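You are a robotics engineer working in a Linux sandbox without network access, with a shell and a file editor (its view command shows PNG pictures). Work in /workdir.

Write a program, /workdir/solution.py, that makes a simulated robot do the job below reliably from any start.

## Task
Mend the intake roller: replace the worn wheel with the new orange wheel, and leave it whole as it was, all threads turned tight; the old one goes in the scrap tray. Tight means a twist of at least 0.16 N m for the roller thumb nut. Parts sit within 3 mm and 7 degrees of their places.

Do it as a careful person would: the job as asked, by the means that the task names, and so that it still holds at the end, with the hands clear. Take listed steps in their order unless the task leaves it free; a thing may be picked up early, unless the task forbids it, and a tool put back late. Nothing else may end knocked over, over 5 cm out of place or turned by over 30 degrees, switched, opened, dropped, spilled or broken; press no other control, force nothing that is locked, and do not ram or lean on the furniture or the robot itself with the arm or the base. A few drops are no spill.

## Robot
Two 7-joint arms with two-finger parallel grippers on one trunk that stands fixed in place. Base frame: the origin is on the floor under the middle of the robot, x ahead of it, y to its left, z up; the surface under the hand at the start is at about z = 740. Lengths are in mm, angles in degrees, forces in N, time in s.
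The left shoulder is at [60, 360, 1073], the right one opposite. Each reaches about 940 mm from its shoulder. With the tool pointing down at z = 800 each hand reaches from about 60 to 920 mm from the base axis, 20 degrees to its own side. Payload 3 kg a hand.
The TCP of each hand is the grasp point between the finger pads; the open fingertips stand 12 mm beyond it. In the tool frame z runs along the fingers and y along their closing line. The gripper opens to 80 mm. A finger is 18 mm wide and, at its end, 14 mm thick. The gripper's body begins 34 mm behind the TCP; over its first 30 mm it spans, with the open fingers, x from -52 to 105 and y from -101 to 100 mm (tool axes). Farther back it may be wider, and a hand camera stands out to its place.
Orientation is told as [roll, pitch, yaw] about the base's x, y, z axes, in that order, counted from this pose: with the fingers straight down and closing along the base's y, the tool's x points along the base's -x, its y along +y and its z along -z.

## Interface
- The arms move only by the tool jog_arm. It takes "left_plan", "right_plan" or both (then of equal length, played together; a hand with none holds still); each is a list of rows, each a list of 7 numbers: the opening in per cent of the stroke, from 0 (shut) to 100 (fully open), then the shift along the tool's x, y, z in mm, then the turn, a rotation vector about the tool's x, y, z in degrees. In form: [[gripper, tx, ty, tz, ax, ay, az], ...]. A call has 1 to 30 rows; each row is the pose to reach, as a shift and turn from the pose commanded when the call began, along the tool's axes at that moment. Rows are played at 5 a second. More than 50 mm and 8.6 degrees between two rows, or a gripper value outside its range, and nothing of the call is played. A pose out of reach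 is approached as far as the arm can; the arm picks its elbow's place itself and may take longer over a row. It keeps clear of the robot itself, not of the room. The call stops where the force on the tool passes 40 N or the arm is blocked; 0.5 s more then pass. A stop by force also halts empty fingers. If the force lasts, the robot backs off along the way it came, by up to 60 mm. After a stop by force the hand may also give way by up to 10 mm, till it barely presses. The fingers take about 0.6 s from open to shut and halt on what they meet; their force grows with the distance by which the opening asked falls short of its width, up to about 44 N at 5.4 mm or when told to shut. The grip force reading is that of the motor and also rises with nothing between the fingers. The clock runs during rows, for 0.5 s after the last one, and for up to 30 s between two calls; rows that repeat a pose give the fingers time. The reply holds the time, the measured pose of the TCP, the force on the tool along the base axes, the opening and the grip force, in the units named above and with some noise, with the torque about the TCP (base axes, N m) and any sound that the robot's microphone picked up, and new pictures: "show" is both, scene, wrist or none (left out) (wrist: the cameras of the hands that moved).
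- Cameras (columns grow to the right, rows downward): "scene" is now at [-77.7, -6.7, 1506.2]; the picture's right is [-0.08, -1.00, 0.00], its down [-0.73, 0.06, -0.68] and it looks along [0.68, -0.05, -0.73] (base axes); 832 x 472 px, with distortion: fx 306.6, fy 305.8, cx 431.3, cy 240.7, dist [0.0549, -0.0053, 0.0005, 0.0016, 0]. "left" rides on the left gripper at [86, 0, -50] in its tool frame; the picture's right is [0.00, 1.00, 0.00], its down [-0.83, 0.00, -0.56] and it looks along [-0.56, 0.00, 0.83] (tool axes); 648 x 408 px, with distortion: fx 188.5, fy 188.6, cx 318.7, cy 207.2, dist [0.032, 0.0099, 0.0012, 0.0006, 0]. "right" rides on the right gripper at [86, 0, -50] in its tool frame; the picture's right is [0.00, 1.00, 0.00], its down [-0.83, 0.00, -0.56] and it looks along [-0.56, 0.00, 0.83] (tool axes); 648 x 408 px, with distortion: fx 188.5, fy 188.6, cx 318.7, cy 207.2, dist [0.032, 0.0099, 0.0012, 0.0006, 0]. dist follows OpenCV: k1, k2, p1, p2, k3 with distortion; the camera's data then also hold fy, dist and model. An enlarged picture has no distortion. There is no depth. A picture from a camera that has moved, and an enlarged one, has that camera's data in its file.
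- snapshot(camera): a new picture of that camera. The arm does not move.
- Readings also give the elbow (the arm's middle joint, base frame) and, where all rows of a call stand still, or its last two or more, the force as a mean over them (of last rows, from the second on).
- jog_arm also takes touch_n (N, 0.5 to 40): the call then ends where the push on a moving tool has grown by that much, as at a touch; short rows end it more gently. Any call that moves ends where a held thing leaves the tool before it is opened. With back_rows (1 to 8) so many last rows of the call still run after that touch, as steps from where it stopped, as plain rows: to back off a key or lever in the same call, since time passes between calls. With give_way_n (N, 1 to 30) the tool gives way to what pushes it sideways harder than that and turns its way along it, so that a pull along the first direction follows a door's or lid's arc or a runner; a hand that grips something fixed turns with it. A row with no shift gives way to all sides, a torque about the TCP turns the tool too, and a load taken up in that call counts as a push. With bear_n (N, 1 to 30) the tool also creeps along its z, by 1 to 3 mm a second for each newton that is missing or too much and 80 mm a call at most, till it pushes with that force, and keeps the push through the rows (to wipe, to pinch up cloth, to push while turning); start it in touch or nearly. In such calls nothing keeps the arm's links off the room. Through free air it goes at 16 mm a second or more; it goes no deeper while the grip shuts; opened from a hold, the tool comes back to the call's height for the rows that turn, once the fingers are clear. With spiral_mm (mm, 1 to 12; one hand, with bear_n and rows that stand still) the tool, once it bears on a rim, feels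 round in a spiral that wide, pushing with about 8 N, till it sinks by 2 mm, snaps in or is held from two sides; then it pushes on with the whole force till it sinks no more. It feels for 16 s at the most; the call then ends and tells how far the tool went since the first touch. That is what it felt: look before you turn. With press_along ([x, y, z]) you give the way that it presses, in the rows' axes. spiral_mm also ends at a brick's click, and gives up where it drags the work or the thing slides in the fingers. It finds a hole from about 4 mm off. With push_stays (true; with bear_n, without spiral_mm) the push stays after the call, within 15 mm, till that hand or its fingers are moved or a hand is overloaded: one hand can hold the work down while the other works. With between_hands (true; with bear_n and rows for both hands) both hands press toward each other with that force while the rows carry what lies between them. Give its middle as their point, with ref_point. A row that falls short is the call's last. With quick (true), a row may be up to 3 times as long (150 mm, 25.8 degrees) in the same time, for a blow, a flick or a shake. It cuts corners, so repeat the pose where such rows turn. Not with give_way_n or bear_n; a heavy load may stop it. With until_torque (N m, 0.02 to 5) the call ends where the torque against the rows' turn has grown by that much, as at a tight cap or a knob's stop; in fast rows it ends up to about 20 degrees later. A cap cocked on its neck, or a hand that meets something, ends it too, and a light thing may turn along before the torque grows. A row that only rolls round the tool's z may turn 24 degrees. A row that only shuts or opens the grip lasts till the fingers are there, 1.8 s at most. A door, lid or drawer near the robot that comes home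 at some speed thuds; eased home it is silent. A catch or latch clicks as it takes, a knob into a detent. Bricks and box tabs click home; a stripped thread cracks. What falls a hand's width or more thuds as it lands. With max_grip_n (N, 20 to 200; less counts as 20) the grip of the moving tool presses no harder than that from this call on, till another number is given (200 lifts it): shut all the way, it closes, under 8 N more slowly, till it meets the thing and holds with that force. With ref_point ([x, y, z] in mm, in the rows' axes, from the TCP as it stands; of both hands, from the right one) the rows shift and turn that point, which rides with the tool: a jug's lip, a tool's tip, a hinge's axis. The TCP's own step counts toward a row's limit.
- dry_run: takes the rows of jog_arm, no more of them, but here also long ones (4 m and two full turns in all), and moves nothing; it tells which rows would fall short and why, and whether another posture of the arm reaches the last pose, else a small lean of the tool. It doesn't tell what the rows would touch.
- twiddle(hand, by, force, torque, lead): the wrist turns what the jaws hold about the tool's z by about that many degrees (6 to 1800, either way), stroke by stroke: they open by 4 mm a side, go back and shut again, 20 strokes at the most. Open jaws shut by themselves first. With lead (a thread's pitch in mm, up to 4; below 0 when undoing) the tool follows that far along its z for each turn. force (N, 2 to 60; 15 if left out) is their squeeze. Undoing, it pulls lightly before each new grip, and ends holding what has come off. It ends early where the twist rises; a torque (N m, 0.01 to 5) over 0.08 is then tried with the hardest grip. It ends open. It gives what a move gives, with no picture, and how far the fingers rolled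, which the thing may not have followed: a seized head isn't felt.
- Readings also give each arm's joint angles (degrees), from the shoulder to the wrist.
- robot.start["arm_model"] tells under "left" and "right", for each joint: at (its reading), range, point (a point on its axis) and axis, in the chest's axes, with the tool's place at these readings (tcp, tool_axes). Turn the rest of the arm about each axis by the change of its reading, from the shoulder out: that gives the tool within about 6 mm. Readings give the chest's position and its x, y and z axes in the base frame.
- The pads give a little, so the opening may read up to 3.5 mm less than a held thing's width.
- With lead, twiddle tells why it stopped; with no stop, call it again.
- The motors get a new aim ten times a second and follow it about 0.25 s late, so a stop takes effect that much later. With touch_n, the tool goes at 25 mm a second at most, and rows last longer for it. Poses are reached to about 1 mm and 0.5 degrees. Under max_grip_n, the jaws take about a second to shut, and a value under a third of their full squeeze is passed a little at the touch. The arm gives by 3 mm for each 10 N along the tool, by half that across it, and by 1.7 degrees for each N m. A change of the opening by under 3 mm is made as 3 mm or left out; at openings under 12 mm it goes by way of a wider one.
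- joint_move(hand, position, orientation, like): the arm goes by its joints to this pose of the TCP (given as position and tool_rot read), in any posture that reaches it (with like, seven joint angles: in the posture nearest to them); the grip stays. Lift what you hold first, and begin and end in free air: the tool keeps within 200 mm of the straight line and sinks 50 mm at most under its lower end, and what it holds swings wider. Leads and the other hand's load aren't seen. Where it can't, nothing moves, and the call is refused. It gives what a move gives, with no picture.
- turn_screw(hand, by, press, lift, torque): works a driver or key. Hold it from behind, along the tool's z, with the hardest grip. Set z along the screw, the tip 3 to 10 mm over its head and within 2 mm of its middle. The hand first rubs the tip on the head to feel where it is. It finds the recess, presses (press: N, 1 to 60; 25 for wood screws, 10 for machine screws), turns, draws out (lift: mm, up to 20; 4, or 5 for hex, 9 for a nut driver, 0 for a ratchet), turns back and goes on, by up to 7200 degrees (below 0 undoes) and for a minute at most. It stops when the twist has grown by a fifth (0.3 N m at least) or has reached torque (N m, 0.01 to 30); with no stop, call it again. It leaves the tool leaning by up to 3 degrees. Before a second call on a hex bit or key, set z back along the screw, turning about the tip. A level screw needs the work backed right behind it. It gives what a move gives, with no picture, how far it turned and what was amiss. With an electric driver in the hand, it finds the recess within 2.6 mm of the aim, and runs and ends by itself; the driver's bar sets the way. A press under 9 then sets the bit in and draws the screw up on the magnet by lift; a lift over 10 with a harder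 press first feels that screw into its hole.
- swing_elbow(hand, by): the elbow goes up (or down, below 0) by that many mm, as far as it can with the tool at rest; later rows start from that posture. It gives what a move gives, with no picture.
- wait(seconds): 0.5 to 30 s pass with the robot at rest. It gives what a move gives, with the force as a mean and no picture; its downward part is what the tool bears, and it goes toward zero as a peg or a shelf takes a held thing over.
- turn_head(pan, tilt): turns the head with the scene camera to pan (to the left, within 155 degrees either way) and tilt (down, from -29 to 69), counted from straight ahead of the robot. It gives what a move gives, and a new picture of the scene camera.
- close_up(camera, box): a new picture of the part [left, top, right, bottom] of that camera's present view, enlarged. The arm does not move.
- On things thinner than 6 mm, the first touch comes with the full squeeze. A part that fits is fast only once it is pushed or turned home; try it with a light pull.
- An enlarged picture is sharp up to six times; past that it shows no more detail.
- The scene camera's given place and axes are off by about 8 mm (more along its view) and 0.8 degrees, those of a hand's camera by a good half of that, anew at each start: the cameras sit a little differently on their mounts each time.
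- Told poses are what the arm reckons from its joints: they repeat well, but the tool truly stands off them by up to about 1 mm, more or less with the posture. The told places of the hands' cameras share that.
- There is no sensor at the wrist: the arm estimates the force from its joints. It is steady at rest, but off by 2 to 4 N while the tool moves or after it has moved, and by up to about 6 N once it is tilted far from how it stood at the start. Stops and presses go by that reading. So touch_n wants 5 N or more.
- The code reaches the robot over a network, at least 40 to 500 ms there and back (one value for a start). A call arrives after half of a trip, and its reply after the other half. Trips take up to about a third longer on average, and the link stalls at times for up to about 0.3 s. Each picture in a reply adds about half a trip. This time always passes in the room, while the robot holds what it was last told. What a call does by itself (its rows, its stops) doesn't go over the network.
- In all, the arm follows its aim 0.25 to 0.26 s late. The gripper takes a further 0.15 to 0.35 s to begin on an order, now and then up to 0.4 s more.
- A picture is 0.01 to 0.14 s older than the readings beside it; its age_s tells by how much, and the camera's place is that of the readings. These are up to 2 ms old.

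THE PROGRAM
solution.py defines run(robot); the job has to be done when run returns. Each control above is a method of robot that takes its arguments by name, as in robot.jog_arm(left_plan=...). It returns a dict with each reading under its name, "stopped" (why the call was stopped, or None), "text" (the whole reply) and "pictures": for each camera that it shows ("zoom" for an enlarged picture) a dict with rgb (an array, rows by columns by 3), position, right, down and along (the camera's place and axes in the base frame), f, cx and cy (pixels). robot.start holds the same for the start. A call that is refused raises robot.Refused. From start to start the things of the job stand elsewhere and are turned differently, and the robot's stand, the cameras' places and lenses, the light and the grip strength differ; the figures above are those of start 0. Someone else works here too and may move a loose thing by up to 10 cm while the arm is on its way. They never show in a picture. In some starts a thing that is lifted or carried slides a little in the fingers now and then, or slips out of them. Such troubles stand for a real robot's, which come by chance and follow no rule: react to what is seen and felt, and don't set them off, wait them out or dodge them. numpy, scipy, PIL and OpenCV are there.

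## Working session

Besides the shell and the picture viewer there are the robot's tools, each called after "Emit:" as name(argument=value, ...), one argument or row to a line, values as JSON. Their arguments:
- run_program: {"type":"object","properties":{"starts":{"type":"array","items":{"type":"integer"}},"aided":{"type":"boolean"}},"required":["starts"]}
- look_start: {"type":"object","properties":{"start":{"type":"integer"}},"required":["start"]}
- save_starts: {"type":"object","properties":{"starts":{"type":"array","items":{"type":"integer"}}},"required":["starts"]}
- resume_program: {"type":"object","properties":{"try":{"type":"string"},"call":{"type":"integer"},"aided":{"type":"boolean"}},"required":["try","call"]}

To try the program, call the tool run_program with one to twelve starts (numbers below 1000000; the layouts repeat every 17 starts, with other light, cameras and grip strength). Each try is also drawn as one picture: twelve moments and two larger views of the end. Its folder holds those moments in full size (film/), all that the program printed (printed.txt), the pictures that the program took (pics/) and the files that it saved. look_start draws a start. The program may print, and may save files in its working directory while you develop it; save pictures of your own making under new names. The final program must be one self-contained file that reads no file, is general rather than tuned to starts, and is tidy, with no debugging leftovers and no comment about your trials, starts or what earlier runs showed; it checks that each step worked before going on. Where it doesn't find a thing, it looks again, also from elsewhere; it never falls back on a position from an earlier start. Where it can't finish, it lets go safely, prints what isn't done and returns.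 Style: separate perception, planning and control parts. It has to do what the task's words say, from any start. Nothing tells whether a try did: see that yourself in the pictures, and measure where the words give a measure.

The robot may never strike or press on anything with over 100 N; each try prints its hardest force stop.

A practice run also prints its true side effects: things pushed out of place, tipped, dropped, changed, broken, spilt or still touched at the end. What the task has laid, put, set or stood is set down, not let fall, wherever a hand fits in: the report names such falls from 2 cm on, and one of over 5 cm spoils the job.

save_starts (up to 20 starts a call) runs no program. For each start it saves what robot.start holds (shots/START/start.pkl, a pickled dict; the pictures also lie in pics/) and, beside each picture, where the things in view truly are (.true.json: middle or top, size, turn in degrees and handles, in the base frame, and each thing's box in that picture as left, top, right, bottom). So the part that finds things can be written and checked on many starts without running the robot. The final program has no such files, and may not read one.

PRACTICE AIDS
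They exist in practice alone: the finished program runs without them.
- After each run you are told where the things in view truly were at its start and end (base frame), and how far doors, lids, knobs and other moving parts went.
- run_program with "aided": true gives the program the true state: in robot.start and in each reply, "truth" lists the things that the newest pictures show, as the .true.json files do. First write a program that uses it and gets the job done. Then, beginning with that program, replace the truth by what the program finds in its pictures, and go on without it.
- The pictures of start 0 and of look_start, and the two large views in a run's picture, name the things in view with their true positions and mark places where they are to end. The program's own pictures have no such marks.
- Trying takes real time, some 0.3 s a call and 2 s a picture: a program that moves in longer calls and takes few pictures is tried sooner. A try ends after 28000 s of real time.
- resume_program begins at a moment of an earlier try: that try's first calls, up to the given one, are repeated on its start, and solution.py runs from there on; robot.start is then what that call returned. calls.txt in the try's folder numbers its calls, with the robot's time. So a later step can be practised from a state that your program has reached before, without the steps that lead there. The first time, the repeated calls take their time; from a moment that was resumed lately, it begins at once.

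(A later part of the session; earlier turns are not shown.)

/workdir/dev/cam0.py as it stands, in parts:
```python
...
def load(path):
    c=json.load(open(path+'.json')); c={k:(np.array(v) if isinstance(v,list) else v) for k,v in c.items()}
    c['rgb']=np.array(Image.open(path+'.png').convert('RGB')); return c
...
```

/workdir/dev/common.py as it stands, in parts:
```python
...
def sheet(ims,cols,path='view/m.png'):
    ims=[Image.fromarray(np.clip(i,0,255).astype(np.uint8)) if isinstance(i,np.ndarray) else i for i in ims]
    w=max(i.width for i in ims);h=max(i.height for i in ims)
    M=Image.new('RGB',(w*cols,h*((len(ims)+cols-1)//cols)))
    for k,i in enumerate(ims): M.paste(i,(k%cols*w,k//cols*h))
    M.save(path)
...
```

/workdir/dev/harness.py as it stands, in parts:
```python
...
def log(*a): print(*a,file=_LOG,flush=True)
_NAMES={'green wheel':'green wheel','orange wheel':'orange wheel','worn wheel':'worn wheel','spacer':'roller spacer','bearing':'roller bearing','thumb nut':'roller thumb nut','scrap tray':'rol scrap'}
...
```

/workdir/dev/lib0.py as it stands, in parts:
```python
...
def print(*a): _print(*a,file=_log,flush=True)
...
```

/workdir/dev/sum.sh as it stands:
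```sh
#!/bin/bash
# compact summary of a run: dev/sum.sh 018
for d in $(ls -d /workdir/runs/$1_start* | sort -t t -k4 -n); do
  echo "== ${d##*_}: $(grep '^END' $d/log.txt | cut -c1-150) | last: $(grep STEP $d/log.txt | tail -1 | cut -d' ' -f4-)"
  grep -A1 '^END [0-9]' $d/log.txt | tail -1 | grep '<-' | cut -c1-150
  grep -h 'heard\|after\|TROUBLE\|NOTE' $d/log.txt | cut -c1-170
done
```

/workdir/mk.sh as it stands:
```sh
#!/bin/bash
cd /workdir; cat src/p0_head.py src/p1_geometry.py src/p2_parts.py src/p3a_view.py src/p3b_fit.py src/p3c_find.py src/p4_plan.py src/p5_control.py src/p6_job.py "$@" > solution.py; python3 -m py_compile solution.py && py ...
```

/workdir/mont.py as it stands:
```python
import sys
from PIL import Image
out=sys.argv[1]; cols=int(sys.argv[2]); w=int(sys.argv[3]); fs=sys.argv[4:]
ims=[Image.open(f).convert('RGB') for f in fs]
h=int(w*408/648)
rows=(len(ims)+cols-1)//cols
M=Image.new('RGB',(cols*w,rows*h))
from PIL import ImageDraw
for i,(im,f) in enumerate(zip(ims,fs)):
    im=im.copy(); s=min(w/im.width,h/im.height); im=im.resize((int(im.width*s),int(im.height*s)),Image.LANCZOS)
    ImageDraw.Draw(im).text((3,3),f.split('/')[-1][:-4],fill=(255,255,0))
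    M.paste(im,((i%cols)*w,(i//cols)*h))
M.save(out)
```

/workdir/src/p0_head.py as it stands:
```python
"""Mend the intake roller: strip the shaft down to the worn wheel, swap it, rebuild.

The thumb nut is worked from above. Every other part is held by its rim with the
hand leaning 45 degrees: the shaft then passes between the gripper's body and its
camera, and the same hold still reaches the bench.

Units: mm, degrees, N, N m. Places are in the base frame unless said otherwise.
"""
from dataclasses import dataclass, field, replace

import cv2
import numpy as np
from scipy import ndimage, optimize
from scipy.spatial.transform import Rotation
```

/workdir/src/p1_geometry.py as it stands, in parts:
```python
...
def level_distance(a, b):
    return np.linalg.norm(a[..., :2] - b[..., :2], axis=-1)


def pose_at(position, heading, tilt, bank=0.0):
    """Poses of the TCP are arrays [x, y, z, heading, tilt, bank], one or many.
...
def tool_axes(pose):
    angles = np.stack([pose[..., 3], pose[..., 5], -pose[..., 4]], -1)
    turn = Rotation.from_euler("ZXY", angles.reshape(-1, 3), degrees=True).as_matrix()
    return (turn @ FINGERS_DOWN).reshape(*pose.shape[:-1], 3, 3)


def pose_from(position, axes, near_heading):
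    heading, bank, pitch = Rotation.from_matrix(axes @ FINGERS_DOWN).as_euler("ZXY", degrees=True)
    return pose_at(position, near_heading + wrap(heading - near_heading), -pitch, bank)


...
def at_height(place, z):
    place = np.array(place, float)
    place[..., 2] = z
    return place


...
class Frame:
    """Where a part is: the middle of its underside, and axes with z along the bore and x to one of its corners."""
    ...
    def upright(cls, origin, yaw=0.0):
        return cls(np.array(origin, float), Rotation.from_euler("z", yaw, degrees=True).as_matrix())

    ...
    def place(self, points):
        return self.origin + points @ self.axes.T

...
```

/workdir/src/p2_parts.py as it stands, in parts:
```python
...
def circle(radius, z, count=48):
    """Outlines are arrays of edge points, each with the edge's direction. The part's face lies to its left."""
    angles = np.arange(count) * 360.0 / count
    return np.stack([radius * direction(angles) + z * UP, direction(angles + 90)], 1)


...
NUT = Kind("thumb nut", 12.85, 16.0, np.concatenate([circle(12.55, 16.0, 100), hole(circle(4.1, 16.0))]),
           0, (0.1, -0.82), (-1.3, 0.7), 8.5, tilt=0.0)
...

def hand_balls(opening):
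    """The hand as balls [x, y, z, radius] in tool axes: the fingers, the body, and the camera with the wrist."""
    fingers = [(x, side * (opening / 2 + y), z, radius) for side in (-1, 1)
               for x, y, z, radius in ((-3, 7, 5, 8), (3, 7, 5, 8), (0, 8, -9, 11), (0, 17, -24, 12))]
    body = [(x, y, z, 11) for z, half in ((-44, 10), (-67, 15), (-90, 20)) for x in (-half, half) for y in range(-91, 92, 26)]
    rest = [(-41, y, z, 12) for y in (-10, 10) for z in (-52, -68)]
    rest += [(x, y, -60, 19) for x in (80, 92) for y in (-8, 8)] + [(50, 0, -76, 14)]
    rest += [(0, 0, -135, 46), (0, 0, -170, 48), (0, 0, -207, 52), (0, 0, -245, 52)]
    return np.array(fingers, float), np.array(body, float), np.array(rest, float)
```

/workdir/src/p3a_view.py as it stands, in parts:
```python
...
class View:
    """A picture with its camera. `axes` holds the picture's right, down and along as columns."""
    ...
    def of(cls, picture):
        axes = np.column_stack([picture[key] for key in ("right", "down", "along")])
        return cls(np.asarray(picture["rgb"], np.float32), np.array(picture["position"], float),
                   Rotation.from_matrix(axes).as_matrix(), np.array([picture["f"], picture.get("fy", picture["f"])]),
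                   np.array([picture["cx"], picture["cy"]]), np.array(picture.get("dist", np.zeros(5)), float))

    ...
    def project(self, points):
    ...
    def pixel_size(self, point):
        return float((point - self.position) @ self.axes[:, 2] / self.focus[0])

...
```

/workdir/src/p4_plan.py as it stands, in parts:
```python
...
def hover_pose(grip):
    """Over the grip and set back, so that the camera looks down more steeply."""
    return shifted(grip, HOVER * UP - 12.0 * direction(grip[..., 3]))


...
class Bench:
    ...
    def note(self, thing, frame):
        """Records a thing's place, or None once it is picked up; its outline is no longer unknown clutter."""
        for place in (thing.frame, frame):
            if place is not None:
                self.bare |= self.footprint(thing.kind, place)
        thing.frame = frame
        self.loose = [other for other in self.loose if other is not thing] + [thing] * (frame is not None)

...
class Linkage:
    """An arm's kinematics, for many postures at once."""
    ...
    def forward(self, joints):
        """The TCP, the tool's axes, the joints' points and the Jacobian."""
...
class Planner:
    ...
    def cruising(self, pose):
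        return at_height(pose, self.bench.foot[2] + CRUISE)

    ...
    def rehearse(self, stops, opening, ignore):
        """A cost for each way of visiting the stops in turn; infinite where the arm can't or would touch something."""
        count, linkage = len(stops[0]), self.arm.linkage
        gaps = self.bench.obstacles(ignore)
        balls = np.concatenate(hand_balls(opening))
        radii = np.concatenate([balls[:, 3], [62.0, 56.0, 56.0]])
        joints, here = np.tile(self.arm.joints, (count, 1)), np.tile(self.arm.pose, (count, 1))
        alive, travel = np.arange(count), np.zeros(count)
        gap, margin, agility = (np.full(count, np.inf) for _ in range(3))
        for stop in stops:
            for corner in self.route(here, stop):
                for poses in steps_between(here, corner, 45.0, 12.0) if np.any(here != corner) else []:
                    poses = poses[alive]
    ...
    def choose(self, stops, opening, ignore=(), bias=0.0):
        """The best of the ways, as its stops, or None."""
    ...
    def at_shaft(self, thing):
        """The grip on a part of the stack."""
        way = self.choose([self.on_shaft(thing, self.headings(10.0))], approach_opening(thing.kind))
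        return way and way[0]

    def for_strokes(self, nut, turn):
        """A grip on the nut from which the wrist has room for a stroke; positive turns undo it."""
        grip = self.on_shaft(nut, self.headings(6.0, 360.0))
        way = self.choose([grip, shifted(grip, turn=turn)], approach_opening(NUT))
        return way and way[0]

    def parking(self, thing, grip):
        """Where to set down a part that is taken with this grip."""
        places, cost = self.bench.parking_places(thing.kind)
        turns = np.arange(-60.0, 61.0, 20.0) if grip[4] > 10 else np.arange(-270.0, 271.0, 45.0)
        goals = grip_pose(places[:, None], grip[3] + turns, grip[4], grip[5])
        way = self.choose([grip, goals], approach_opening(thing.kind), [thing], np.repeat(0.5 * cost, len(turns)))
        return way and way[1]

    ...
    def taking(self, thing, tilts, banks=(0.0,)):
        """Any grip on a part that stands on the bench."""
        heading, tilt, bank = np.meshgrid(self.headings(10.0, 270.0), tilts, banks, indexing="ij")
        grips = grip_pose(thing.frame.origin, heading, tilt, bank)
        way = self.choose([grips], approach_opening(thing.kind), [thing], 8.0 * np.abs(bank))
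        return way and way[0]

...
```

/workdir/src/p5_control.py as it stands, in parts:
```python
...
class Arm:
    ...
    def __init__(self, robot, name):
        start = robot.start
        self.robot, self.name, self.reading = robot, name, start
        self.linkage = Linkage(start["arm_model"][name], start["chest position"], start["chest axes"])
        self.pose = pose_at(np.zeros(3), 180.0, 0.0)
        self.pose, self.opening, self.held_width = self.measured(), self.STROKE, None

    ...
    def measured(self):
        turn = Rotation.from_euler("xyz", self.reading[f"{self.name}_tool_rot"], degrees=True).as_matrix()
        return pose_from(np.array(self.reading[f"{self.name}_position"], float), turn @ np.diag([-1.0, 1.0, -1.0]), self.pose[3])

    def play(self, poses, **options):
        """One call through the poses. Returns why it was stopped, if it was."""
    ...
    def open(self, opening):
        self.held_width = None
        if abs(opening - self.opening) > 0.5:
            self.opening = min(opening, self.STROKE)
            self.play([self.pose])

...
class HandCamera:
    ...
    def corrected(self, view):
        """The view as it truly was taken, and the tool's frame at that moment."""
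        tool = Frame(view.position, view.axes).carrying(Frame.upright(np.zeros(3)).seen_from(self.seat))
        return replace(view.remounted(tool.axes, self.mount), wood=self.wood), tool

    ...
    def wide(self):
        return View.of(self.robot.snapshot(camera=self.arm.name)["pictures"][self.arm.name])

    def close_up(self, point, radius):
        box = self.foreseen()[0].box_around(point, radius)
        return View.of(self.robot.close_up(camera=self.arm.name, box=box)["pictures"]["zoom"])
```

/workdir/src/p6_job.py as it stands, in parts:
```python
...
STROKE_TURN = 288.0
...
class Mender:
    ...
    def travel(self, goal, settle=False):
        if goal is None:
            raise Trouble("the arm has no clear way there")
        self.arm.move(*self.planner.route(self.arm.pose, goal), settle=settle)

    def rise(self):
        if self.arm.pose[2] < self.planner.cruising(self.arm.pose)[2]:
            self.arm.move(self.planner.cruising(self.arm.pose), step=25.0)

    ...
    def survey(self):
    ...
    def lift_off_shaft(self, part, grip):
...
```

Emit:
run_program(
  starts=[4,0],
  aided=true,
)

```text
start 4: the program ran to its end; ended at 313 s after 188 calls; force stops 0; side effects: none; picture: runs/018_start4/film.png
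truly, at the start (base frame, mm): roller pulley middle [655.0, -80.0, 787.0], turned -90.0 degrees; green wheel middle [655.0, -80.0, 826.0], turned -90.0 degrees; roller spacer middle [655.0, -80.0, 845.0], turned -90.0 degrees; orange wheel middle [768.0, -131.0, 746.0], turned 113.0 degrees; roller spacer middle [655.0, -80.0, 882.0], turned -90.0 degrees; green wheel middle [655.0, -80.0, 901.0], turned -90.0 degrees; roller spacer middle [655.0, -80.0, 920.0], turned -90.0 degrees; roller bearing middle [655.0, -80.0, 937.0], turned -90.0 degrees; roller thumb nut middle [655.0, -80.0, 950.0], turned -90.0 degrees; worn wheel middle [655.0, -80.0, 864.0], turned -90.0 degrees; rol scrap top [715.0, 55.0, 744.0], turned -85.0 degrees; shim tin middle [545.0, 225.0, 749.0], turned -102.0 degrees; fuse pack middle [655.0, 225.0, 749.0], turned -4.0 degrees; green spares carton right front ear middle [515.0, 307.0, 741.0], turned to -0.0 degrees (shut 90.0, open 0.0); green spares carton right side middle [600.0, 307.0, 741.0], turned to 0.0 degrees (shut 90.0, open 0.0); green spares carton right back ear middle [683.0, 307.0, 741.0], turned to 0.0 degrees (shut 90.0, open 0.0)
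truly, at the end (base frame, mm): roller pulley middle [655.0, -80.0, 787.0], turned -90.0 degrees; green wheel middle [655.0, -80.0, 826.0], turned -90.0 degrees; roller spacer middle [655.0, -80.0, 845.0], turned -90.0 degrees; orange wheel middle [768.0, -131.0, 746.0], turned 113.0 degrees; roller spacer middle [656.0, -238.0, 752.0], turned -49.0 degrees; green wheel middle [594.0, 61.0, 746.0], turned -91.0 degrees; roller spacer middle [535.0, -100.0, 752.0], turned -110.0 degrees; roller bearing middle [556.0, -17.0, 745.0], turned -89.0 degrees; roller thumb nut middle [574.0, -178.0, 747.0], turned 4.0 degrees; worn wheel middle [655.0, -80.0, 864.0], turned -90.0 degrees; rol scrap top [715.0, 55.0, 744.0], turned -85.0 degrees; scrap tray middle [715.0, 55.0, 754.0], turned -85.0 degrees; roller leaflet middle [966.0, -127.0, 873.0], turned -78.0 degrees; fuse pack middle [655.0, 225.0, 749.0], turned -4.0 degrees; orange breaker middle [653.0, -410.0, 764.0], turned 0.0 degrees; orange breaker middle [613.0, -410.0, 764.0], turned 0.0 degrees
truly, parts that move: green spares carton right front ear turns from 90 (shut) to 0 (open) degrees: -0 at the start, -0 to -0 on the way, -0 at the end; green spares carton right side turns from 90 (shut) to 0 (open) degrees: 0 at the start, 0 to 0 on the way, 0 at the end; green spares carton right back ear turns from 90 (shut) to 0 (open) degrees: 0 at the start, 0 to 0 on the way, 0 at the end

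start 0: the program ran to its end; ended at 230 s after 155 calls; force stops 0; side effects: rol worn is still touched; picture: runs/018_start0/film.png
truly, at the start (base frame, mm): roller pulley middle [505.0, -30.0, 787.0], turned -90.0 degrees; green wheel middle [505.0, -30.0, 826.0], turned -90.0 degrees; orange wheel middle [581.0, -73.0, 746.0], turned -171.0 degrees; roller spacer middle [505.0, -30.0, 882.0], turned -90.0 degrees; green wheel middle [505.0, -30.0, 901.0], turned -90.0 degrees; roller spacer middle [505.0, -30.0, 920.0], turned -90.0 degrees; roller bearing middle [505.0, -30.0, 937.0], turned -90.0 degrees; roller thumb nut middle [505.0, -30.0, 950.0], turned -90.0 degrees; worn wheel middle [505.0, -30.0, 864.0], turned -90.0 degrees; rol scrap top [583.0, 95.0, 744.0], turned -88.0 degrees; relay middle [559.0, -360.0, 765.0], turned 0.0 degrees; orange breaker middle [503.0, -360.0, 764.0], turned 0.0 degrees; orange breaker middle [463.0, -360.0, 764.0], turned 0.0 degrees; green breaker middle [423.0, -360.0, 764.0], turned 0.0 degrees; breaker holder middle [455.0, -360.0, 749.0], turned 0.0 degrees; power hub leaflet middle [744.0, -560.0, 873.0], turned -90.0 degrees
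truly, at the end (base frame, mm): roller pulley middle [505.0, -30.0, 787.0], turned -90.0 degrees; green wheel middle [505.0, -30.0, 826.0], turned -90.0 degrees; orange wheel middle [581.0, -73.0, 746.0], turned -171.0 degrees; roller spacer middle [505.0, -30.0, 892.0], turned -90.0 degrees; green wheel middle [465.0, -190.0, 746.0], turned -130.0 degrees; roller spacer middle [386.0, -9.0, 752.0], turned -90.0 degrees; roller bearing middle [406.0, -91.0, 745.0], turned -110.0 degrees; roller thumb nut middle [425.0, 70.0, 747.0], turned 10.0 degrees; worn wheel middle [505.0, -30.0, 872.0], turned -90.0 degrees; rol scrap top [583.0, 95.0, 744.0], turned -88.0 degrees; orange breaker middle [463.0, -360.0, 764.0], turned 0.0 degrees; green breaker middle [423.0, -360.0, 764.0], turned 0.0 degrees; breaker holder middle [455.0, -360.0, 749.0], turned 0.0 degrees; orange breaker middle [503.0, -360.0, 764.0], turned 0.0 degrees; yellow breaker middle [383.0, -360.0, 764.0], turned 0.0 degrees; relay middle [559.0, -360.0, 765.0], turned 0.0 degrees
truly, parts that move: green spares carton right side turns from 90 (shut) to 0 (open) degrees: 0 at the start, 0 to 0 on the way, 0 at the end; green spares carton right front ear turns from 90 (shut) to 0 (open) degrees: -0 at the start, -0 to -0 on the way, -0 at the end; green spares carton right back ear turns from 90 (shut) to 0 (open) degrees: 0 at the start, 0 to 0 on the way, 0 at the end; green spares carton right lid wing turns from 90 (shut) to 0 (open) degrees: 0 at the start, 0 to 0 on the way, 0 at the end
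```

```bash
cd /workdir; dev/sum.sh 018; tail -22 runs/018_start0/log.txt | cut -c1-180; tail -7 runs/018_start0/moves.txt | cut -c1-200; echo; tail -14 runs/018_start4/log.txt | cut -c1-180; tail -5 runs/018_start4/moves.txt | cut -c1-200
```

```text
== start0: END 149 221.0 Trouble('the right arm did not get through: out of reach') | last: take off the green wheel
move:800 <- set_down:1075 <- take_off:1116 <- run:1253 <- run:1308
  after 221.0 None [ 457.6 -189.2  794.5  290.7   47.3   -2.5] []
  after 222.9 None [ 457.6 -189.2  794.5  290.7   47.3   -2.5] []
  after 225.7 None [ 457.6 -189.2  794.5  290.7   47.3   -2.5] []
== start4: END 182 302.6 Slipped('the part slipped out of the hand') | last: put the worn wheel in the scrap tray
play:786 <- move:797 <- rise:907 <- lift_off_shaft:1104 <- scrap:1122 <- run:1253 <- run:1308
  after 302.6 worn wheel [654.2 -78.5 977.7 362.2  45.1  -0.3] [([655.0, -80.0, 864.0], 0)]
  after 304.9 worn wheel [654.2 -78.5 977.7 362.2  45.1  -0.3] [([655.0, -80.0, 864.0], 0)]
  after 308.3 worn wheel [654.2 -78.5 977.7 362.2  45.1  -0.3] [([655.0, -80.0, 864.0], 0)]
   plan at_shaft [503.5 -30.2 950.1 341.2  45.    0. ] [14.4, 32.5, 40.3, 86.4, 95.7] 0.1s
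[115] t=175.7 hold bearing [504.1 -31.3 978.9] yaw 28.0 lean 0.7 share 0.99 err [-0.9 -1.4 -0.7] yaw -2.0 true tilt 0 moved [-0.8 -0.8 -0.7] w 30.5
   plan parking [403.7 -89.9 757.7 321.2  45.    0. ] [56.9, 22.6, 27.5, 86.0, 65.8] 0.2s
[117] t=180.5 lowered True -0.7
[120] t=182.7 inspect bearing [404.9 -91.6 740.5] yaw 10.5 lean 0.0 share 1.00 err [-1.1 -0.6 -0.1] yaw 0.5 true tilt 0 
[120] t=182.7 STEP take off the spacer
   plan at_shaft [503.6 -30.  925.3 331.2  45.    0. ] [9.8, 26.6, 27.7, 101.0, 65.6] 0.2s
[123] t=185.9 inspect shaft [504.4 -30.6 939.4] yaw -30.1 lean 0.0 share 0.96  
[131] t=194.9 hold spacer [503.6 -30.3 978.1] yaw -30.8 lean 1.4 share 0.99 err [-1.4 -0.6 -0.4] yaw -0.8 true tilt 0 moved [-0.8 -0.1 -2.2] w 20.0
   plan parking [383.6 -10.  757.7 331.2  45.    0. ] [64.6, 22.8, 34.4, 101.8, 53.2] 0.2s
[133] t=199.9 lowered True 0.8
[136] t=202.3 inspect spacer [385.4 -10.1 740.8] yaw -29.4 lean 0.0 share 1.00 err [-0.6 -1.1  1.3] yaw 0.6 true tilt 0 
[136] t=202.3 STEP take off the green wheel
   plan at_shaft [503.6 -30.  912.6 331.3  45.    0. ] [8.8, 41.0, 34.6, 101.0, 58.6] 0.2s
[145] t=213.4 hold green wheel [503.9 -31.4 977. ] yaw -90.1 lean 0.6 share 1.00 err [-1.1 -0.4 -1.7] yaw -0.1 true tilt 0 moved [-0.7 -0.9 -2. ] w 49.5
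   plan parking [ 464.1 -189.6  757.7  291.3   45.     0. ] [88.5, 19.6, 34.5, 101.8, 57.3] 0.2s
[147] t=218.6 lowered True 0.3
END 149 221.0 Trouble('the right arm did not get through: out of reach')
move:800 <- set_down:1075 <- take_off:1116 <- run:1253 <- run:1308
  after 221.0 None [ 457.6 -189.2  794.5  290.7   47.3   -2.5] []
  after 222.9 None [ 457.6 -189.2  794.5  290.7   47.3   -2.5] []
  after 225.7 None [ 457.6 -189.2  794.5  290.7   47.3   -2.5] []
142 210.3 right 3 {'touch_n': 8.0} [503.5, -30.1, 912.7] [-0.1, 45.2, 151.2] F [-1.0, 0.2, -0.8] M [0.1, -0.24, 0.23] o 71.0 0.2 [15, 16, 31, 129, -75, 53, -48] False
143 211.9 right 1 {'max_grip_n': 30.0} [503.6, -29.8, 913.0] [-0.1, 45.2, 151.2] F [-0.4, 0.0, -0.8] M [0.12, -0.23, 0.23] o 49.5 26.1 [15, 16, 31, 129, -75, 53, -48] False
144 213.4 right 4 {} [503.7, -30.0, 995.5] [-0.1, 45.1, 151.1] F [0.0, -1.2, -2.4] M [0.09, -0.21, 0.21] o 49.5 26.3 [13, 5, 33, 129, -63, 53, -60] False
146 217.0 right 12 {} [464.3, -188.4, 771.3] [-0.5, 44.8, 111.1] F [-0.4, -1.8, -1.1] M [0.07, -0.04, -0.03] o 49.5 26.3 [11, 30, 24, 133, -70, 61, -17] False
147 218.6 right 5 {'touch_n': 6.0} [464.0, -189.0, 758.0] [-0.3, 44.8, 111.2] F [0.4, -2.0, 0.4] M [0.08, 0.08, -0.04] o 49.5 26.0 [11, 32, 23, 132, -71, 60, -16] True
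148 219.8 right 1 {} [464.0, -189.0, 757.9] [-0.3, 44.8, 111.2] F [0.7, -1.9, -0.3] M [0.08, 0.05, -0.05] o 66.5 0.2 [11, 32, 23, 132, -71, 60, -16] False
149 221.0 right 3 {} [457.6, -189.2, 794.5] [3.7, 47.2, 113.4] F [-2.7, -17.4, -23.0] M [-1.77, 0.82, -0.2] o 66.5 0.1 [11, 27, 25, 133, -65, 65, -22] False

[166] t=276.3 hold spacer [656.1 -77.1 979.7] yaw -29.4 lean 1.0 share 1.00 err [0.9 0.8 1.2] yaw -0.4 true tilt 0 moved [0.4 1.1 0.7] w 20.4
   plan parking [ 654.2 -238.5  757.8  352.6   45.     0. ] [95.5, 22.2, 26.1, 73.4, 103.7] 0.2s
[168] t=282.4 lowered True -1.1
[171] t=285.3 inspect spacer [ 656.1 -237.3  740.9] yaw 10.6 lean 0.0 share 1.00 err [0.1 0.7 1.4] yaw -0.4 true tilt 0 
[171] t=285.3 STEP put the worn wheel in the scrap tray
   plan at_shaft [654.2 -78.7 875.  362.3  45.    0. ] [11.3, 24.9, 35.8, 63.9, 75.3] 0.2s
[174] t=288.9 inspect scrap tray [715.5  57.5 741.8] yaw 5.2 lean 0.0 share 0.97 err [ 0.5  2.5 11.8] yaw 0.2 true tilt None 
   plan at_shaft [654.2 -78.7 875.  362.3  45.    0. ] [3.7, 98.3, 50.5, 64.1, 24.5] 0.1s
   [182] t=302.6 TEXT stopped in row 5 (right hand): the held thing left the tool; the commanded pose is now the measured one
END 182 302.6 Slipped('the part slipped out of the hand')
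play:786 <- move:797 <- rise:907 <- lift_off_shaft:1104 <- scrap:1122 <- run:1253 <- run:1308
  after 302.6 worn wheel [654.2 -78.5 977.7 362.2  45.1  -0.3] [([655.0, -80.0, 864.0], 0)]
  after 304.9 worn wheel [654.2 -78.5 977.7 362.2  45.1  -0.3] [([655.0, -80.0, 864.0], 0)]
  after 308.3 worn wheel [654.2 -78.5 977.7 362.2  45.1  -0.3] [([655.0, -80.0, 864.0], 0)]
178 295.6 right 1 {} [654.6, -78.5, 995.7] [0.4, 45.4, -177.2] F [1.9, -0.7, -2.1] M [-0.13, 0.2, 0.14] o 70.4 0.1 [-16, 19, 42, 118, -91, 25, -83] False
179 297.4 right 5 {} [655.4, -79.2, 886.7] [0.4, 45.5, -177.2] F [1.0, -0.5, -1.5] M [-0.12, 0.05, 0.0] o 70.4 0.2 [-11, 33, 38, 115, -112, 30, -66] False
180 298.9 right 3 {'touch_n': 8.0} [654.9, -78.9, 874.3] [0.4, 45.5, -177.2] F [3.5, -0.7, -1.1] M [-0.01, 0.23, 0.12] o 70.4 0.0 [-10, 35, 37, 115, -114, 30, -64] False
181 301.0 right 1 {'max_grip_n': 30.0} [655.5, -79.7, 874.8] [0.6, 45.4, -177.2] F [2.0, -3.4, -1.9] M [0.01, 0.09, 0.12] o 50.0 27.4 [-10, 35, 37, 115, -114, 30, -64] False
182 302.6 right 5 {} [654.2, -78.5, 977.7] [0.4, 45.1, -177.5] F [0.2, -0.9, -1.5] M [-0.05, -0.07, 0.17] o 38.8 0.2 [-14, 21, 40, 118, -93, 25, -80] True
```

```bash
cd /workdir && python3 - <<'E'
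from PIL import Image
im=Image.open('runs/018_start0/film.png'); print(im.size)
im.crop((0,600,1280,1000)).save('view/a.png')
import pickle,numpy as np
np.set_printoptions(precision=1,suppress=True)
s=pickle.load(open('shots/0/start.pkl','rb')); m=s['arm_model']['right']
exec(open('/workdir/dev/common.py').read())
L=Linkage(m,s['chest position'],s['chest axes'])
tcp,ax,pts,J=L.forward(np.array([[11, 27, 25, 133, -65, 65, -22.]]))
print(tcp); print(pts[0]); print((pts[0]-tcp)@ax[0]); print((np.array([505,-30,860])-tcp)@ax[0])
E
```

```text
(1280, 1000)
[[ 468.5  -191.34  800.68]]
[[  60.14 -359.78 1073.  ]
 [  60.14 -359.78 1073.  ]
 [ 200.92 -332.38 1354.54]
 [ 259.66 -285.34 1320.59]
 [ 409.83 -110.9  1002.33]
 [ 409.83 -110.9  1002.33]
 [ 445.85 -122.    869.08]]
[[ 209.6   446.22 -161.98]
 [ 209.6   446.22 -161.98]
 [ 430.89  309.74 -341.54]
 [ 389.92  238.17 -337.63]
 [  81.57   32.94 -206.97]
 [  81.57   32.94 -206.97]
 [   0.05   -0.03 -100.  ]]
[[ -51.52  -86.24 -144.19]]
```

View /workdir/view/a.png

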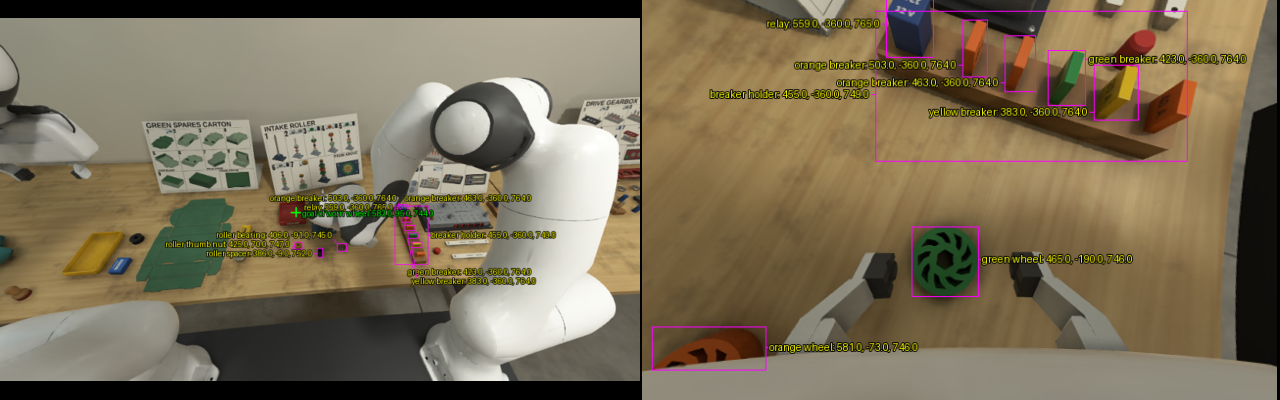

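```bash
cd /workdir && python3 - <<'E'
exec(open('/workdir/dev/common.py').read())
ims=[]
for st,arm in ((0,'right'),(0,'left'),(5,'right'),(9,'left')):
    s=pickle.load(open(f'shots/{st}/start.pkl','rb')); v=View.of(s['pictures']['scene'])
    L=Linkage(s['arm_model'][arm],s['chest position'],s['chest axes'])
    q=np.array([s[arm+'_joint angles']],float)
    tcp,ax,pts,J=L.forward(q); ways=J[0,3:].T/L.LEVER
    T=Frame(tcp[0],ax[0])
    B=[(T.place(b[:3]),b[3],(0,255,255)) for b in hand_balls(80)[2]]
    B+=[(T.place(np.array(b[:3],float)),b[3],(255,0,0)) for b in [(14,-71,-122,22),(-14,-71,-122,22),(0,-42,-127,30)]]
    B+=[(pts[0,4]+sh*(pts[0,3]-pts[0,4]),r,(0,255,0)) for sh,r in ((0,62),(.25,56),(.5,56))]
    B+=[(pts[0,4]-70*ways[5],55,(255,0,255))]
    c=v.project(T.place(np.array([0,0,-150.]))); k=2.2
    M=np.array([[k,0,320-k*c[0]],[0,k,220-k*c[1]]]); im=cv2.warpAffine(v.rgb,M,(640,440),flags=cv2.INTER_CUBIC).clip(0,255).astype(np.uint8)
    for p,r,col in B:
        q2=(v.project(p)-c)*k+[320,220]; cv2.circle(im,(int(q2[0]),int(q2[1])),int(k*r/v.pixel_size(p)),col,1,cv2.LINE_AA)
    ims.append(im)
sheet(ims,2)
E
```

```text
(no output)
```

View /workdir/view/m.png

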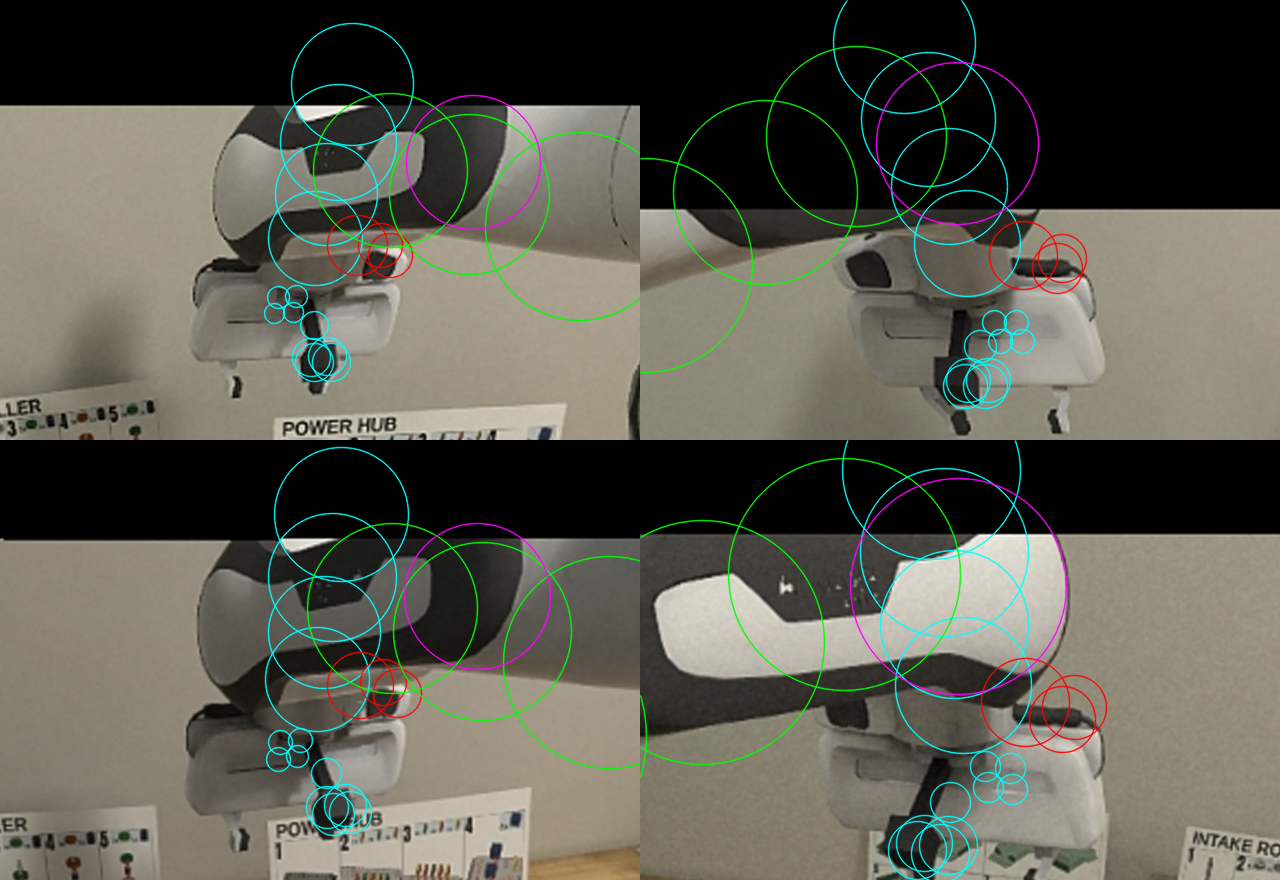

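```bash
cd /workdir && cat > dev/e12.py <<'E'

def run(robot):
    import traceback
    out=open('log.txt','w')
    try:
        print(open('/workdir/mk.sh').read()[:20],file=out)
    except Exception as e: print('no read',e,file=out)
    print(sorted(robot.start.keys()),file=out)
    s=robot.start
    pose=pose_at(np.zeros(3),55.0,0.0)
    turn=Rotation.from_euler("xyz",s["right_tool_rot"],degrees=True).as_matrix()
    pose=pose_from(np.array(s["right_position"],float),turn@np.diag([-1.0,1.0,-1.0]),55.0)
    ax=tool_axes(pose); d=np.array([605.3,-31.1,995.8])-pose[:3]
    r=robot.jog_arm(right_plan=[[0,*(d*k/3)@ax,0,0,0] for k in (1,2,3,3)],show='both')
    for k in range(10):
        print(r['t'],r.get('stopped'),r['right_position'],r['right_opening'],[(t['centre'],t.get('tilt'),t['yaw']) for t in r.get('truth',[]) if t['name']=='roller spacer' and abs(t['centre'][0]-605)+abs(t['centre'][1]+30)>3],[l for l in r['text'].split('\n') if 'heard' in l],file=out,flush=True)
        r=robot.snapshot(camera='right')
        if k>4: robot.wait(seconds=0.5)
E
cat src/p0_head.py src/p1_geometry.py dev/e12.py > solution.py; sed -n 260,266p runs/016_start11/calls.txt
```

```text
260 418.2 s jog_arm
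261 420.1 s jog_arm
262 422.8 s jog_arm
263 423.0 s close_up
264 424.8 s jog_arm
```

Emit:
resume_program(
  try="016_start11",
  call=263,
  aided=true,
)

```text
start 11: the program crashed; ended at 425 s after 2 calls; force stops 0; side effects: none; picture: runs/019_start11/film.png
truly, at the start (base frame, mm): roller pulley middle [605.0, -30.0, 787.0], turned -90.0 degrees; green wheel middle [605.0, -30.0, 826.0], turned -90.0 degrees; orange wheel middle [542.0, -182.0, 746.0], turned 154.0 degrees; roller spacer middle [605.0, -30.0, 882.0], turned -90.0 degrees; green wheel middle [605.0, -30.0, 901.0], turned -90.0 degrees; roller spacer middle [605.0, -30.0, 920.0], turned -90.0 degrees; roller bearing middle [605.0, -30.0, 937.0], turned -90.0 degrees; roller thumb nut middle [605.0, -30.0, 950.0], turned -90.0 degrees; worn wheel middle [605.0, -30.0, 864.0], turned -90.0 degrees; rol scrap top [533.0, 106.0, 744.0], turned -88.0 degrees; shim tin middle [495.0, 275.0, 749.0], turned -102.0 degrees; scrap tray middle [533.0, 106.0, 754.0], turned -88.0 degrees; fuse pack middle [605.0, 275.0, 749.0], turned -4.0 degrees; green spares carton right front ear middle [465.0, 357.0, 741.0], turned to -0.0 degrees (shut 90.0, open 0.0); green spares carton right side middle [550.0, 357.0, 741.0], turned to 0.0 degrees (shut 90.0, open 0.0); green breaker middle [523.0, -360.0, 764.0], turned 0.0 degrees
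truly, at the end (base frame, mm): roller pulley middle [605.0, -30.0, 787.0], turned -90.0 degrees; green wheel middle [605.0, -30.0, 826.0], turned -90.0 degrees; orange wheel middle [605.0, -30.0, 863.0], turned 150.0 degrees; roller spacer middle [605.0, -30.0, 882.0], turned -90.0 degrees; green wheel middle [605.0, -30.0, 901.0], turned -89.0 degrees; roller spacer middle [482.0, -106.0, 751.0], turned -88.0 degrees; roller bearing middle [444.0, -109.0, 745.0], turned -128.0 degrees; roller thumb nut middle [486.0, -51.0, 747.0], turned 10.0 degrees; worn wheel middle [533.0, 104.0, 750.0], turned -20.0 degrees; rol scrap top [533.0, 106.0, 744.0], turned -88.0 degrees; scrap tray middle [533.0, 106.0, 754.0], turned -88.0 degrees; roller leaflet middle [862.0, -21.0, 873.0], turned -88.0 degrees; fuse pack middle [605.0, 275.0, 749.0], turned -4.0 degrees; orange breaker middle [603.0, -360.0, 764.0], turned 0.0 degrees; orange breaker middle [563.0, -360.0, 764.0], turned 0.0 degrees; relay middle [659.0, -360.0, 765.0], turned 0.0 degrees
truly, parts that move: green spares carton right front ear turns from 90 (shut) to 0 (open) degrees: -0 at the start, -0 to -0 on the way, -0 at the end; green spares carton right side turns from 90 (shut) to 0 (open) degrees: 0 at the start, 0 to 0 on the way, 0 at the end; green spares carton right back ear turns from 90 (shut) to 0 (open) degrees: 0 at the start, 0 to 0 on the way, 0 at the end
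Traceback (most recent call last):
  File "solution.py", line 128, in run
    print(r['t'],r.get('stopped'),r['right_position'],r['right_opening'],[(t['centre'],t.get('tilt'),t['yaw']) for t in r.get('truth',[]) if t['name']=='roller spacer' and abs(t['centre'][0]-605)+abs(t['centre'][1]+30)>3],[l for l in r['text'].split('\n') if 'heard' in l],file=out,flush=True)
          ~^^^^^
KeyError: 't'
```

```bash
cd /workdir; cat runs/019_start11/log.txt; sed -i "s/print(r\['t'\],r.get('stopped'),r\['right_position'\],r\['right_opening'\],/print(r.get('t'),r.get('stopped'),r.get('right_position'),r.get('right_opening'),/" dev/e12.py; cat src/p0_head.py src/p1_geometry.py dev/e12.py > solution.py
```

```text
#!/bin/bash
cd /work
['3.74 times; it has an f, cx and cy of its own', 'arm_model', 'chest axes', 'chest position', 'head pan, tilt', 'left_elbow', 'left_gripper_force', 'left_joint angles', 'left_moment', 'left_opening', 'left_position', 'left_tool_rot', 'left_wrist_force', 'pictures', 'right_elbow', 'right_gripper_force', 'right_joint angles', 'right_moment', 'right_opening', 'right_position', 'right_tool_rot', 'right_wrist_force', 'stopped', 't', 'text', 'truth']
424.6 stopped in row 4 (right hand): the held thing left the tool; the commanded pose is now the measured one [604.9, -30.6, 995.8] 9.0 [([492.0, -106.0, 758.0], 30, -153.0)] ['heard: thud']
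```

Emit:
resume_program(
  try="016_start11",
  call=263,
  aided=true,
)

```text
start 11: the program ran to its end; ended at 434 s after 16 calls; force stops 0; side effects: rol spacer is still touched; picture: runs/020_start11/film.png
truly, at the start (base frame, mm): roller pulley middle [605.0, -30.0, 787.0], turned -90.0 degrees; green wheel middle [605.0, -30.0, 826.0], turned -90.0 degrees; orange wheel middle [542.0, -182.0, 746.0], turned 154.0 degrees; roller spacer middle [605.0, -30.0, 882.0], turned -90.0 degrees; green wheel middle [605.0, -30.0, 901.0], turned -90.0 degrees; roller spacer middle [605.0, -30.0, 920.0], turned -90.0 degrees; roller bearing middle [605.0, -30.0, 937.0], turned -90.0 degrees; roller thumb nut middle [605.0, -30.0, 950.0], turned -90.0 degrees; worn wheel middle [605.0, -30.0, 864.0], turned -90.0 degrees; rol scrap top [533.0, 106.0, 744.0], turned -88.0 degrees; shim tin middle [495.0, 275.0, 749.0], turned -102.0 degrees; scrap tray middle [533.0, 106.0, 754.0], turned -88.0 degrees; fuse pack middle [605.0, 275.0, 749.0], turned -4.0 degrees; green spares carton right front ear middle [465.0, 357.0, 741.0], turned to -0.0 degrees (shut 90.0, open 0.0); green spares carton right side middle [550.0, 357.0, 741.0], turned to 0.0 degrees (shut 90.0, open 0.0); green breaker middle [523.0, -360.0, 764.0], turned 0.0 degrees
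truly, at the end (base frame, mm): roller pulley middle [605.0, -30.0, 787.0], turned -90.0 degrees; roller spacer middle [605.0, -30.0, 807.0], turned -90.0 degrees; green wheel middle [605.0, -30.0, 826.0], turned -90.0 degrees; roller spacer middle [605.0, -30.0, 845.0], turned -90.0 degrees; orange wheel middle [605.0, -30.0, 863.0], turned 150.0 degrees; roller spacer middle [605.0, -30.0, 882.0], turned -90.0 degrees; green wheel middle [605.0, -30.0, 901.0], turned -89.0 degrees; roller spacer middle [606.0, -30.0, 992.0], turned -150.0 degrees; roller bearing middle [444.0, -109.0, 745.0], turned -128.0 degrees; roller thumb nut middle [486.0, -51.0, 747.0], turned 10.0 degrees; worn wheel middle [533.0, 104.0, 750.0], turned -20.0 degrees; rol scrap top [533.0, 106.0, 744.0], turned -88.0 degrees; scrap tray middle [533.0, 106.0, 754.0], turned -88.0 degrees; roller leaflet middle [862.0, -21.0, 873.0], turned -88.0 degrees; fuse pack middle [605.0, 275.0, 749.0], turned -4.0 degrees; orange breaker middle [603.0, -360.0, 764.0], turned 0.0 degrees
truly, parts that move: green spares carton right front ear turns from 90 (shut) to 0 (open) degrees: -0 at the start, -0 to -0 on the way, -0 at the end; green spares carton right side turns from 90 (shut) to 0 (open) degrees: 0 at the start, 0 to 0 on the way, 0 at the end
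```

```bash
cd /workdir; tail -n +3 runs/020_start11/log.txt | tail -10 | cut -c1-200; ls runs/020_start11/pics runs/019_start11/pics | grep png | tr '\n' ' '; ls runs/016_start11/pics/*zoom.png | tail -2; python3 mont.py view/m.png 3 420 $(ls runs/016_start11/pics/*zoom.png | tail -1) $(ls runs/019_start11/pics/*right.png | tail -1) $(ls runs/020_start11/pics/*right.png | tail -1)
```

```text
424.8 None [605.9, -30.9, 995.7] 20.5 [] []
None None None None [] []
None None None None [] []
None None None None [] []
None None None None [] []
None None None None [] []
None None None None [] []
None None None None [] []
None None None None [] []
None None None None [] []
304_zoom.png 305_right.png 305_scene.png 306_right.png 305_zoom.png 306_right.png 306_scene.png 307_right.png 308_right.png 309_right.png 310_right.png 311_right.png 312_right.png 314_right.png 316_right.png 318_right.png 320_right.png runs/016_start11/pics/297_zoom.png
runs/016_start11/pics/303_zoom.png
```

View /workdir/view/m.png

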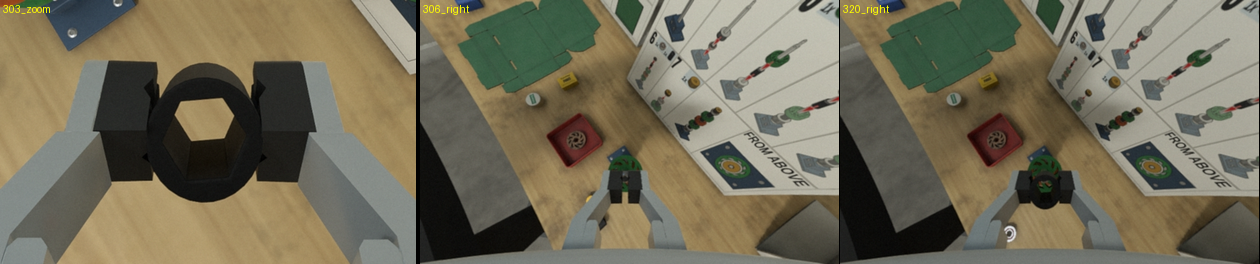

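```bash
cd /workdir && python3 - <<'E'
p='src/p2_parts.py'; s=open(p).read()
a=s.index('def hand_balls')
s=s[:a]+'''def hand_balls(opening, side=1):
    """The hand as balls [x, y, z, radius] in tool axes: the fingers, the body, and the camera with the wrist.

    The wrist has a handle on one side: `side` is 1 for the left arm and -1 for its mirror image, the right.
    """
    fingers = [(x, way * (opening / 2 + y), z, radius) for way in (-1, 1)
               for x, y, z, radius in ((-3, 7, 5, 8), (3, 7, 5, 8), (0, 8, -9, 11), (0, 17, -24, 12))]
    body = [(x, y, z, 11) for z, half in ((-44, 10), (-67, 15), (-90, 20)) for x in (-half, half) for y in range(-91, 92, 26)]
    rest = [(-41, y, z, 12) for y in (-10, 10) for z in (-52, -68)]
    rest += [(x, y, -60, 19) for x in (80, 92) for y in (-8, 8)] + [(50, 0, -76, 14)]
    rest += [(x, side * y, -128, radius) for y, radius in ((40, 32), (72, 26)) for x in (-14, 14)]
    rest += [(0, -side * y, -104, 16) for y in (65, 90)]
    rest += [(0, 0, -135, 48), (0, 0, -170, 56), (0, 0, -207, 62), (0, 0, -245, 58)]
    return np.array(fingers, float), np.array(body, float), np.array(rest, float)
'''
open(p,'w').write(s)
p='src/p4_plan.py'; s=open(p).read()
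s=s.replace("balls = np.concatenate(hand_balls(opening))","balls = np.concatenate(hand_balls(opening, self.arm.side))")
open(p,'w').write(s)
p='src/p5_control.py'; s=open(p).read()
s=s.replace("        self.linkage = Linkage(","        self.side = 1 if name == \"left\" else -1\n        self.linkage = Linkage(")
open(p,'w').write(s)
E
cat > dev/e13.py <<'E'

def _run(robot):
    m=Mender(robot); m.survey(); rng=np.random.default_rng(int(abs(m.bench.foot[0]*100)))
    shots=[]; arm=m.arm
    def truth_of(part,near):
        ts=[t for t in robot.truth if t['name']==_NAMES[part.kind.name] and level_distance(np.array(t['centre']),m.bench.foot)>12
            and all(o is part or o.kind is not part.kind or level_distance(np.array(t['centre']),o.frame.origin)>8 for o in m.bench.loose)]
        return min(ts,key=lambda t:level_distance(np.array(t['centre']),near)) if ts else None
    def keep(tag,part,told,t):
        v,tool=m.camera.corrected(told); shots.append(dict(tag=tag,kind=part.kind.name,view={**vars(v),'rgb':v.rgb.astype(np.uint8)},truth=t,foot=m.bench.foot,pose=arm.measured()))
    try:
      for part in reversed(m.parts):
        grip=m.planner.for_strokes(part,STROKE_TURN) if part.kind is NUT else m.planner.at_shaft(part)
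        m.lift_off_shaft(part,grip)
        goal=m.planner.cruising(m.planner.parking(part,arm.pose))
        for _ in range(20):
            g=goal+[0,0,-rng.uniform(0,60),0,rng.uniform(10,75)-goal[4],rng.uniform(-35,35)]
            if m.planner.choose([g],60.0): break
        else: g=goal
        m.travel(g)
        r=robot.snapshot(camera='scene'); shots.append(dict(tag='scene',pic=r['pictures']['scene'],joints=arm.joints,pose=arm.measured(),side=arm.side,start={k:robot.start[k] for k in ('arm_model','chest position','chest axes')}))
        m.held=None; arm.open(80.0); arm.play([arm.pose]*8)
        m.travel(at_height(goal,goal[2]+40)*[1,1,1,1,0,0]+[0,0,0,0,45,0])
        w=m.camera.wide(); t=truth_of(part,g)
        log('DROP',part.kind.name,g,t and (t['centre'],t.get('tilt'),t['yaw'],round(float(level_distance(np.array(t['centre']),g)))))
        if t is None: continue
        c=np.array(t['centre'],float); keep('wide',part,w,t); keep('far',part,m.camera.close_up(c,45.0),t)
        m.bench.note(part,Frame.upright(at_height(c,m.bench.foot[2])))
        grip=m.planner.taking(part,(45.0,))
        if grip is not None:
            m.travel(hover_pose(grip)); arm.play([arm.pose]*2); z=m.camera.close_up(c,1.3*part.kind.radius+9); keep('hover',part,z,truth_of(part,c)); m.rise()
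    finally: pickle.dump(shots,open('drops.pkl','wb'))
E
./mk.sh dev/harness.py dev/e13.py
```

```text
(no output)
```

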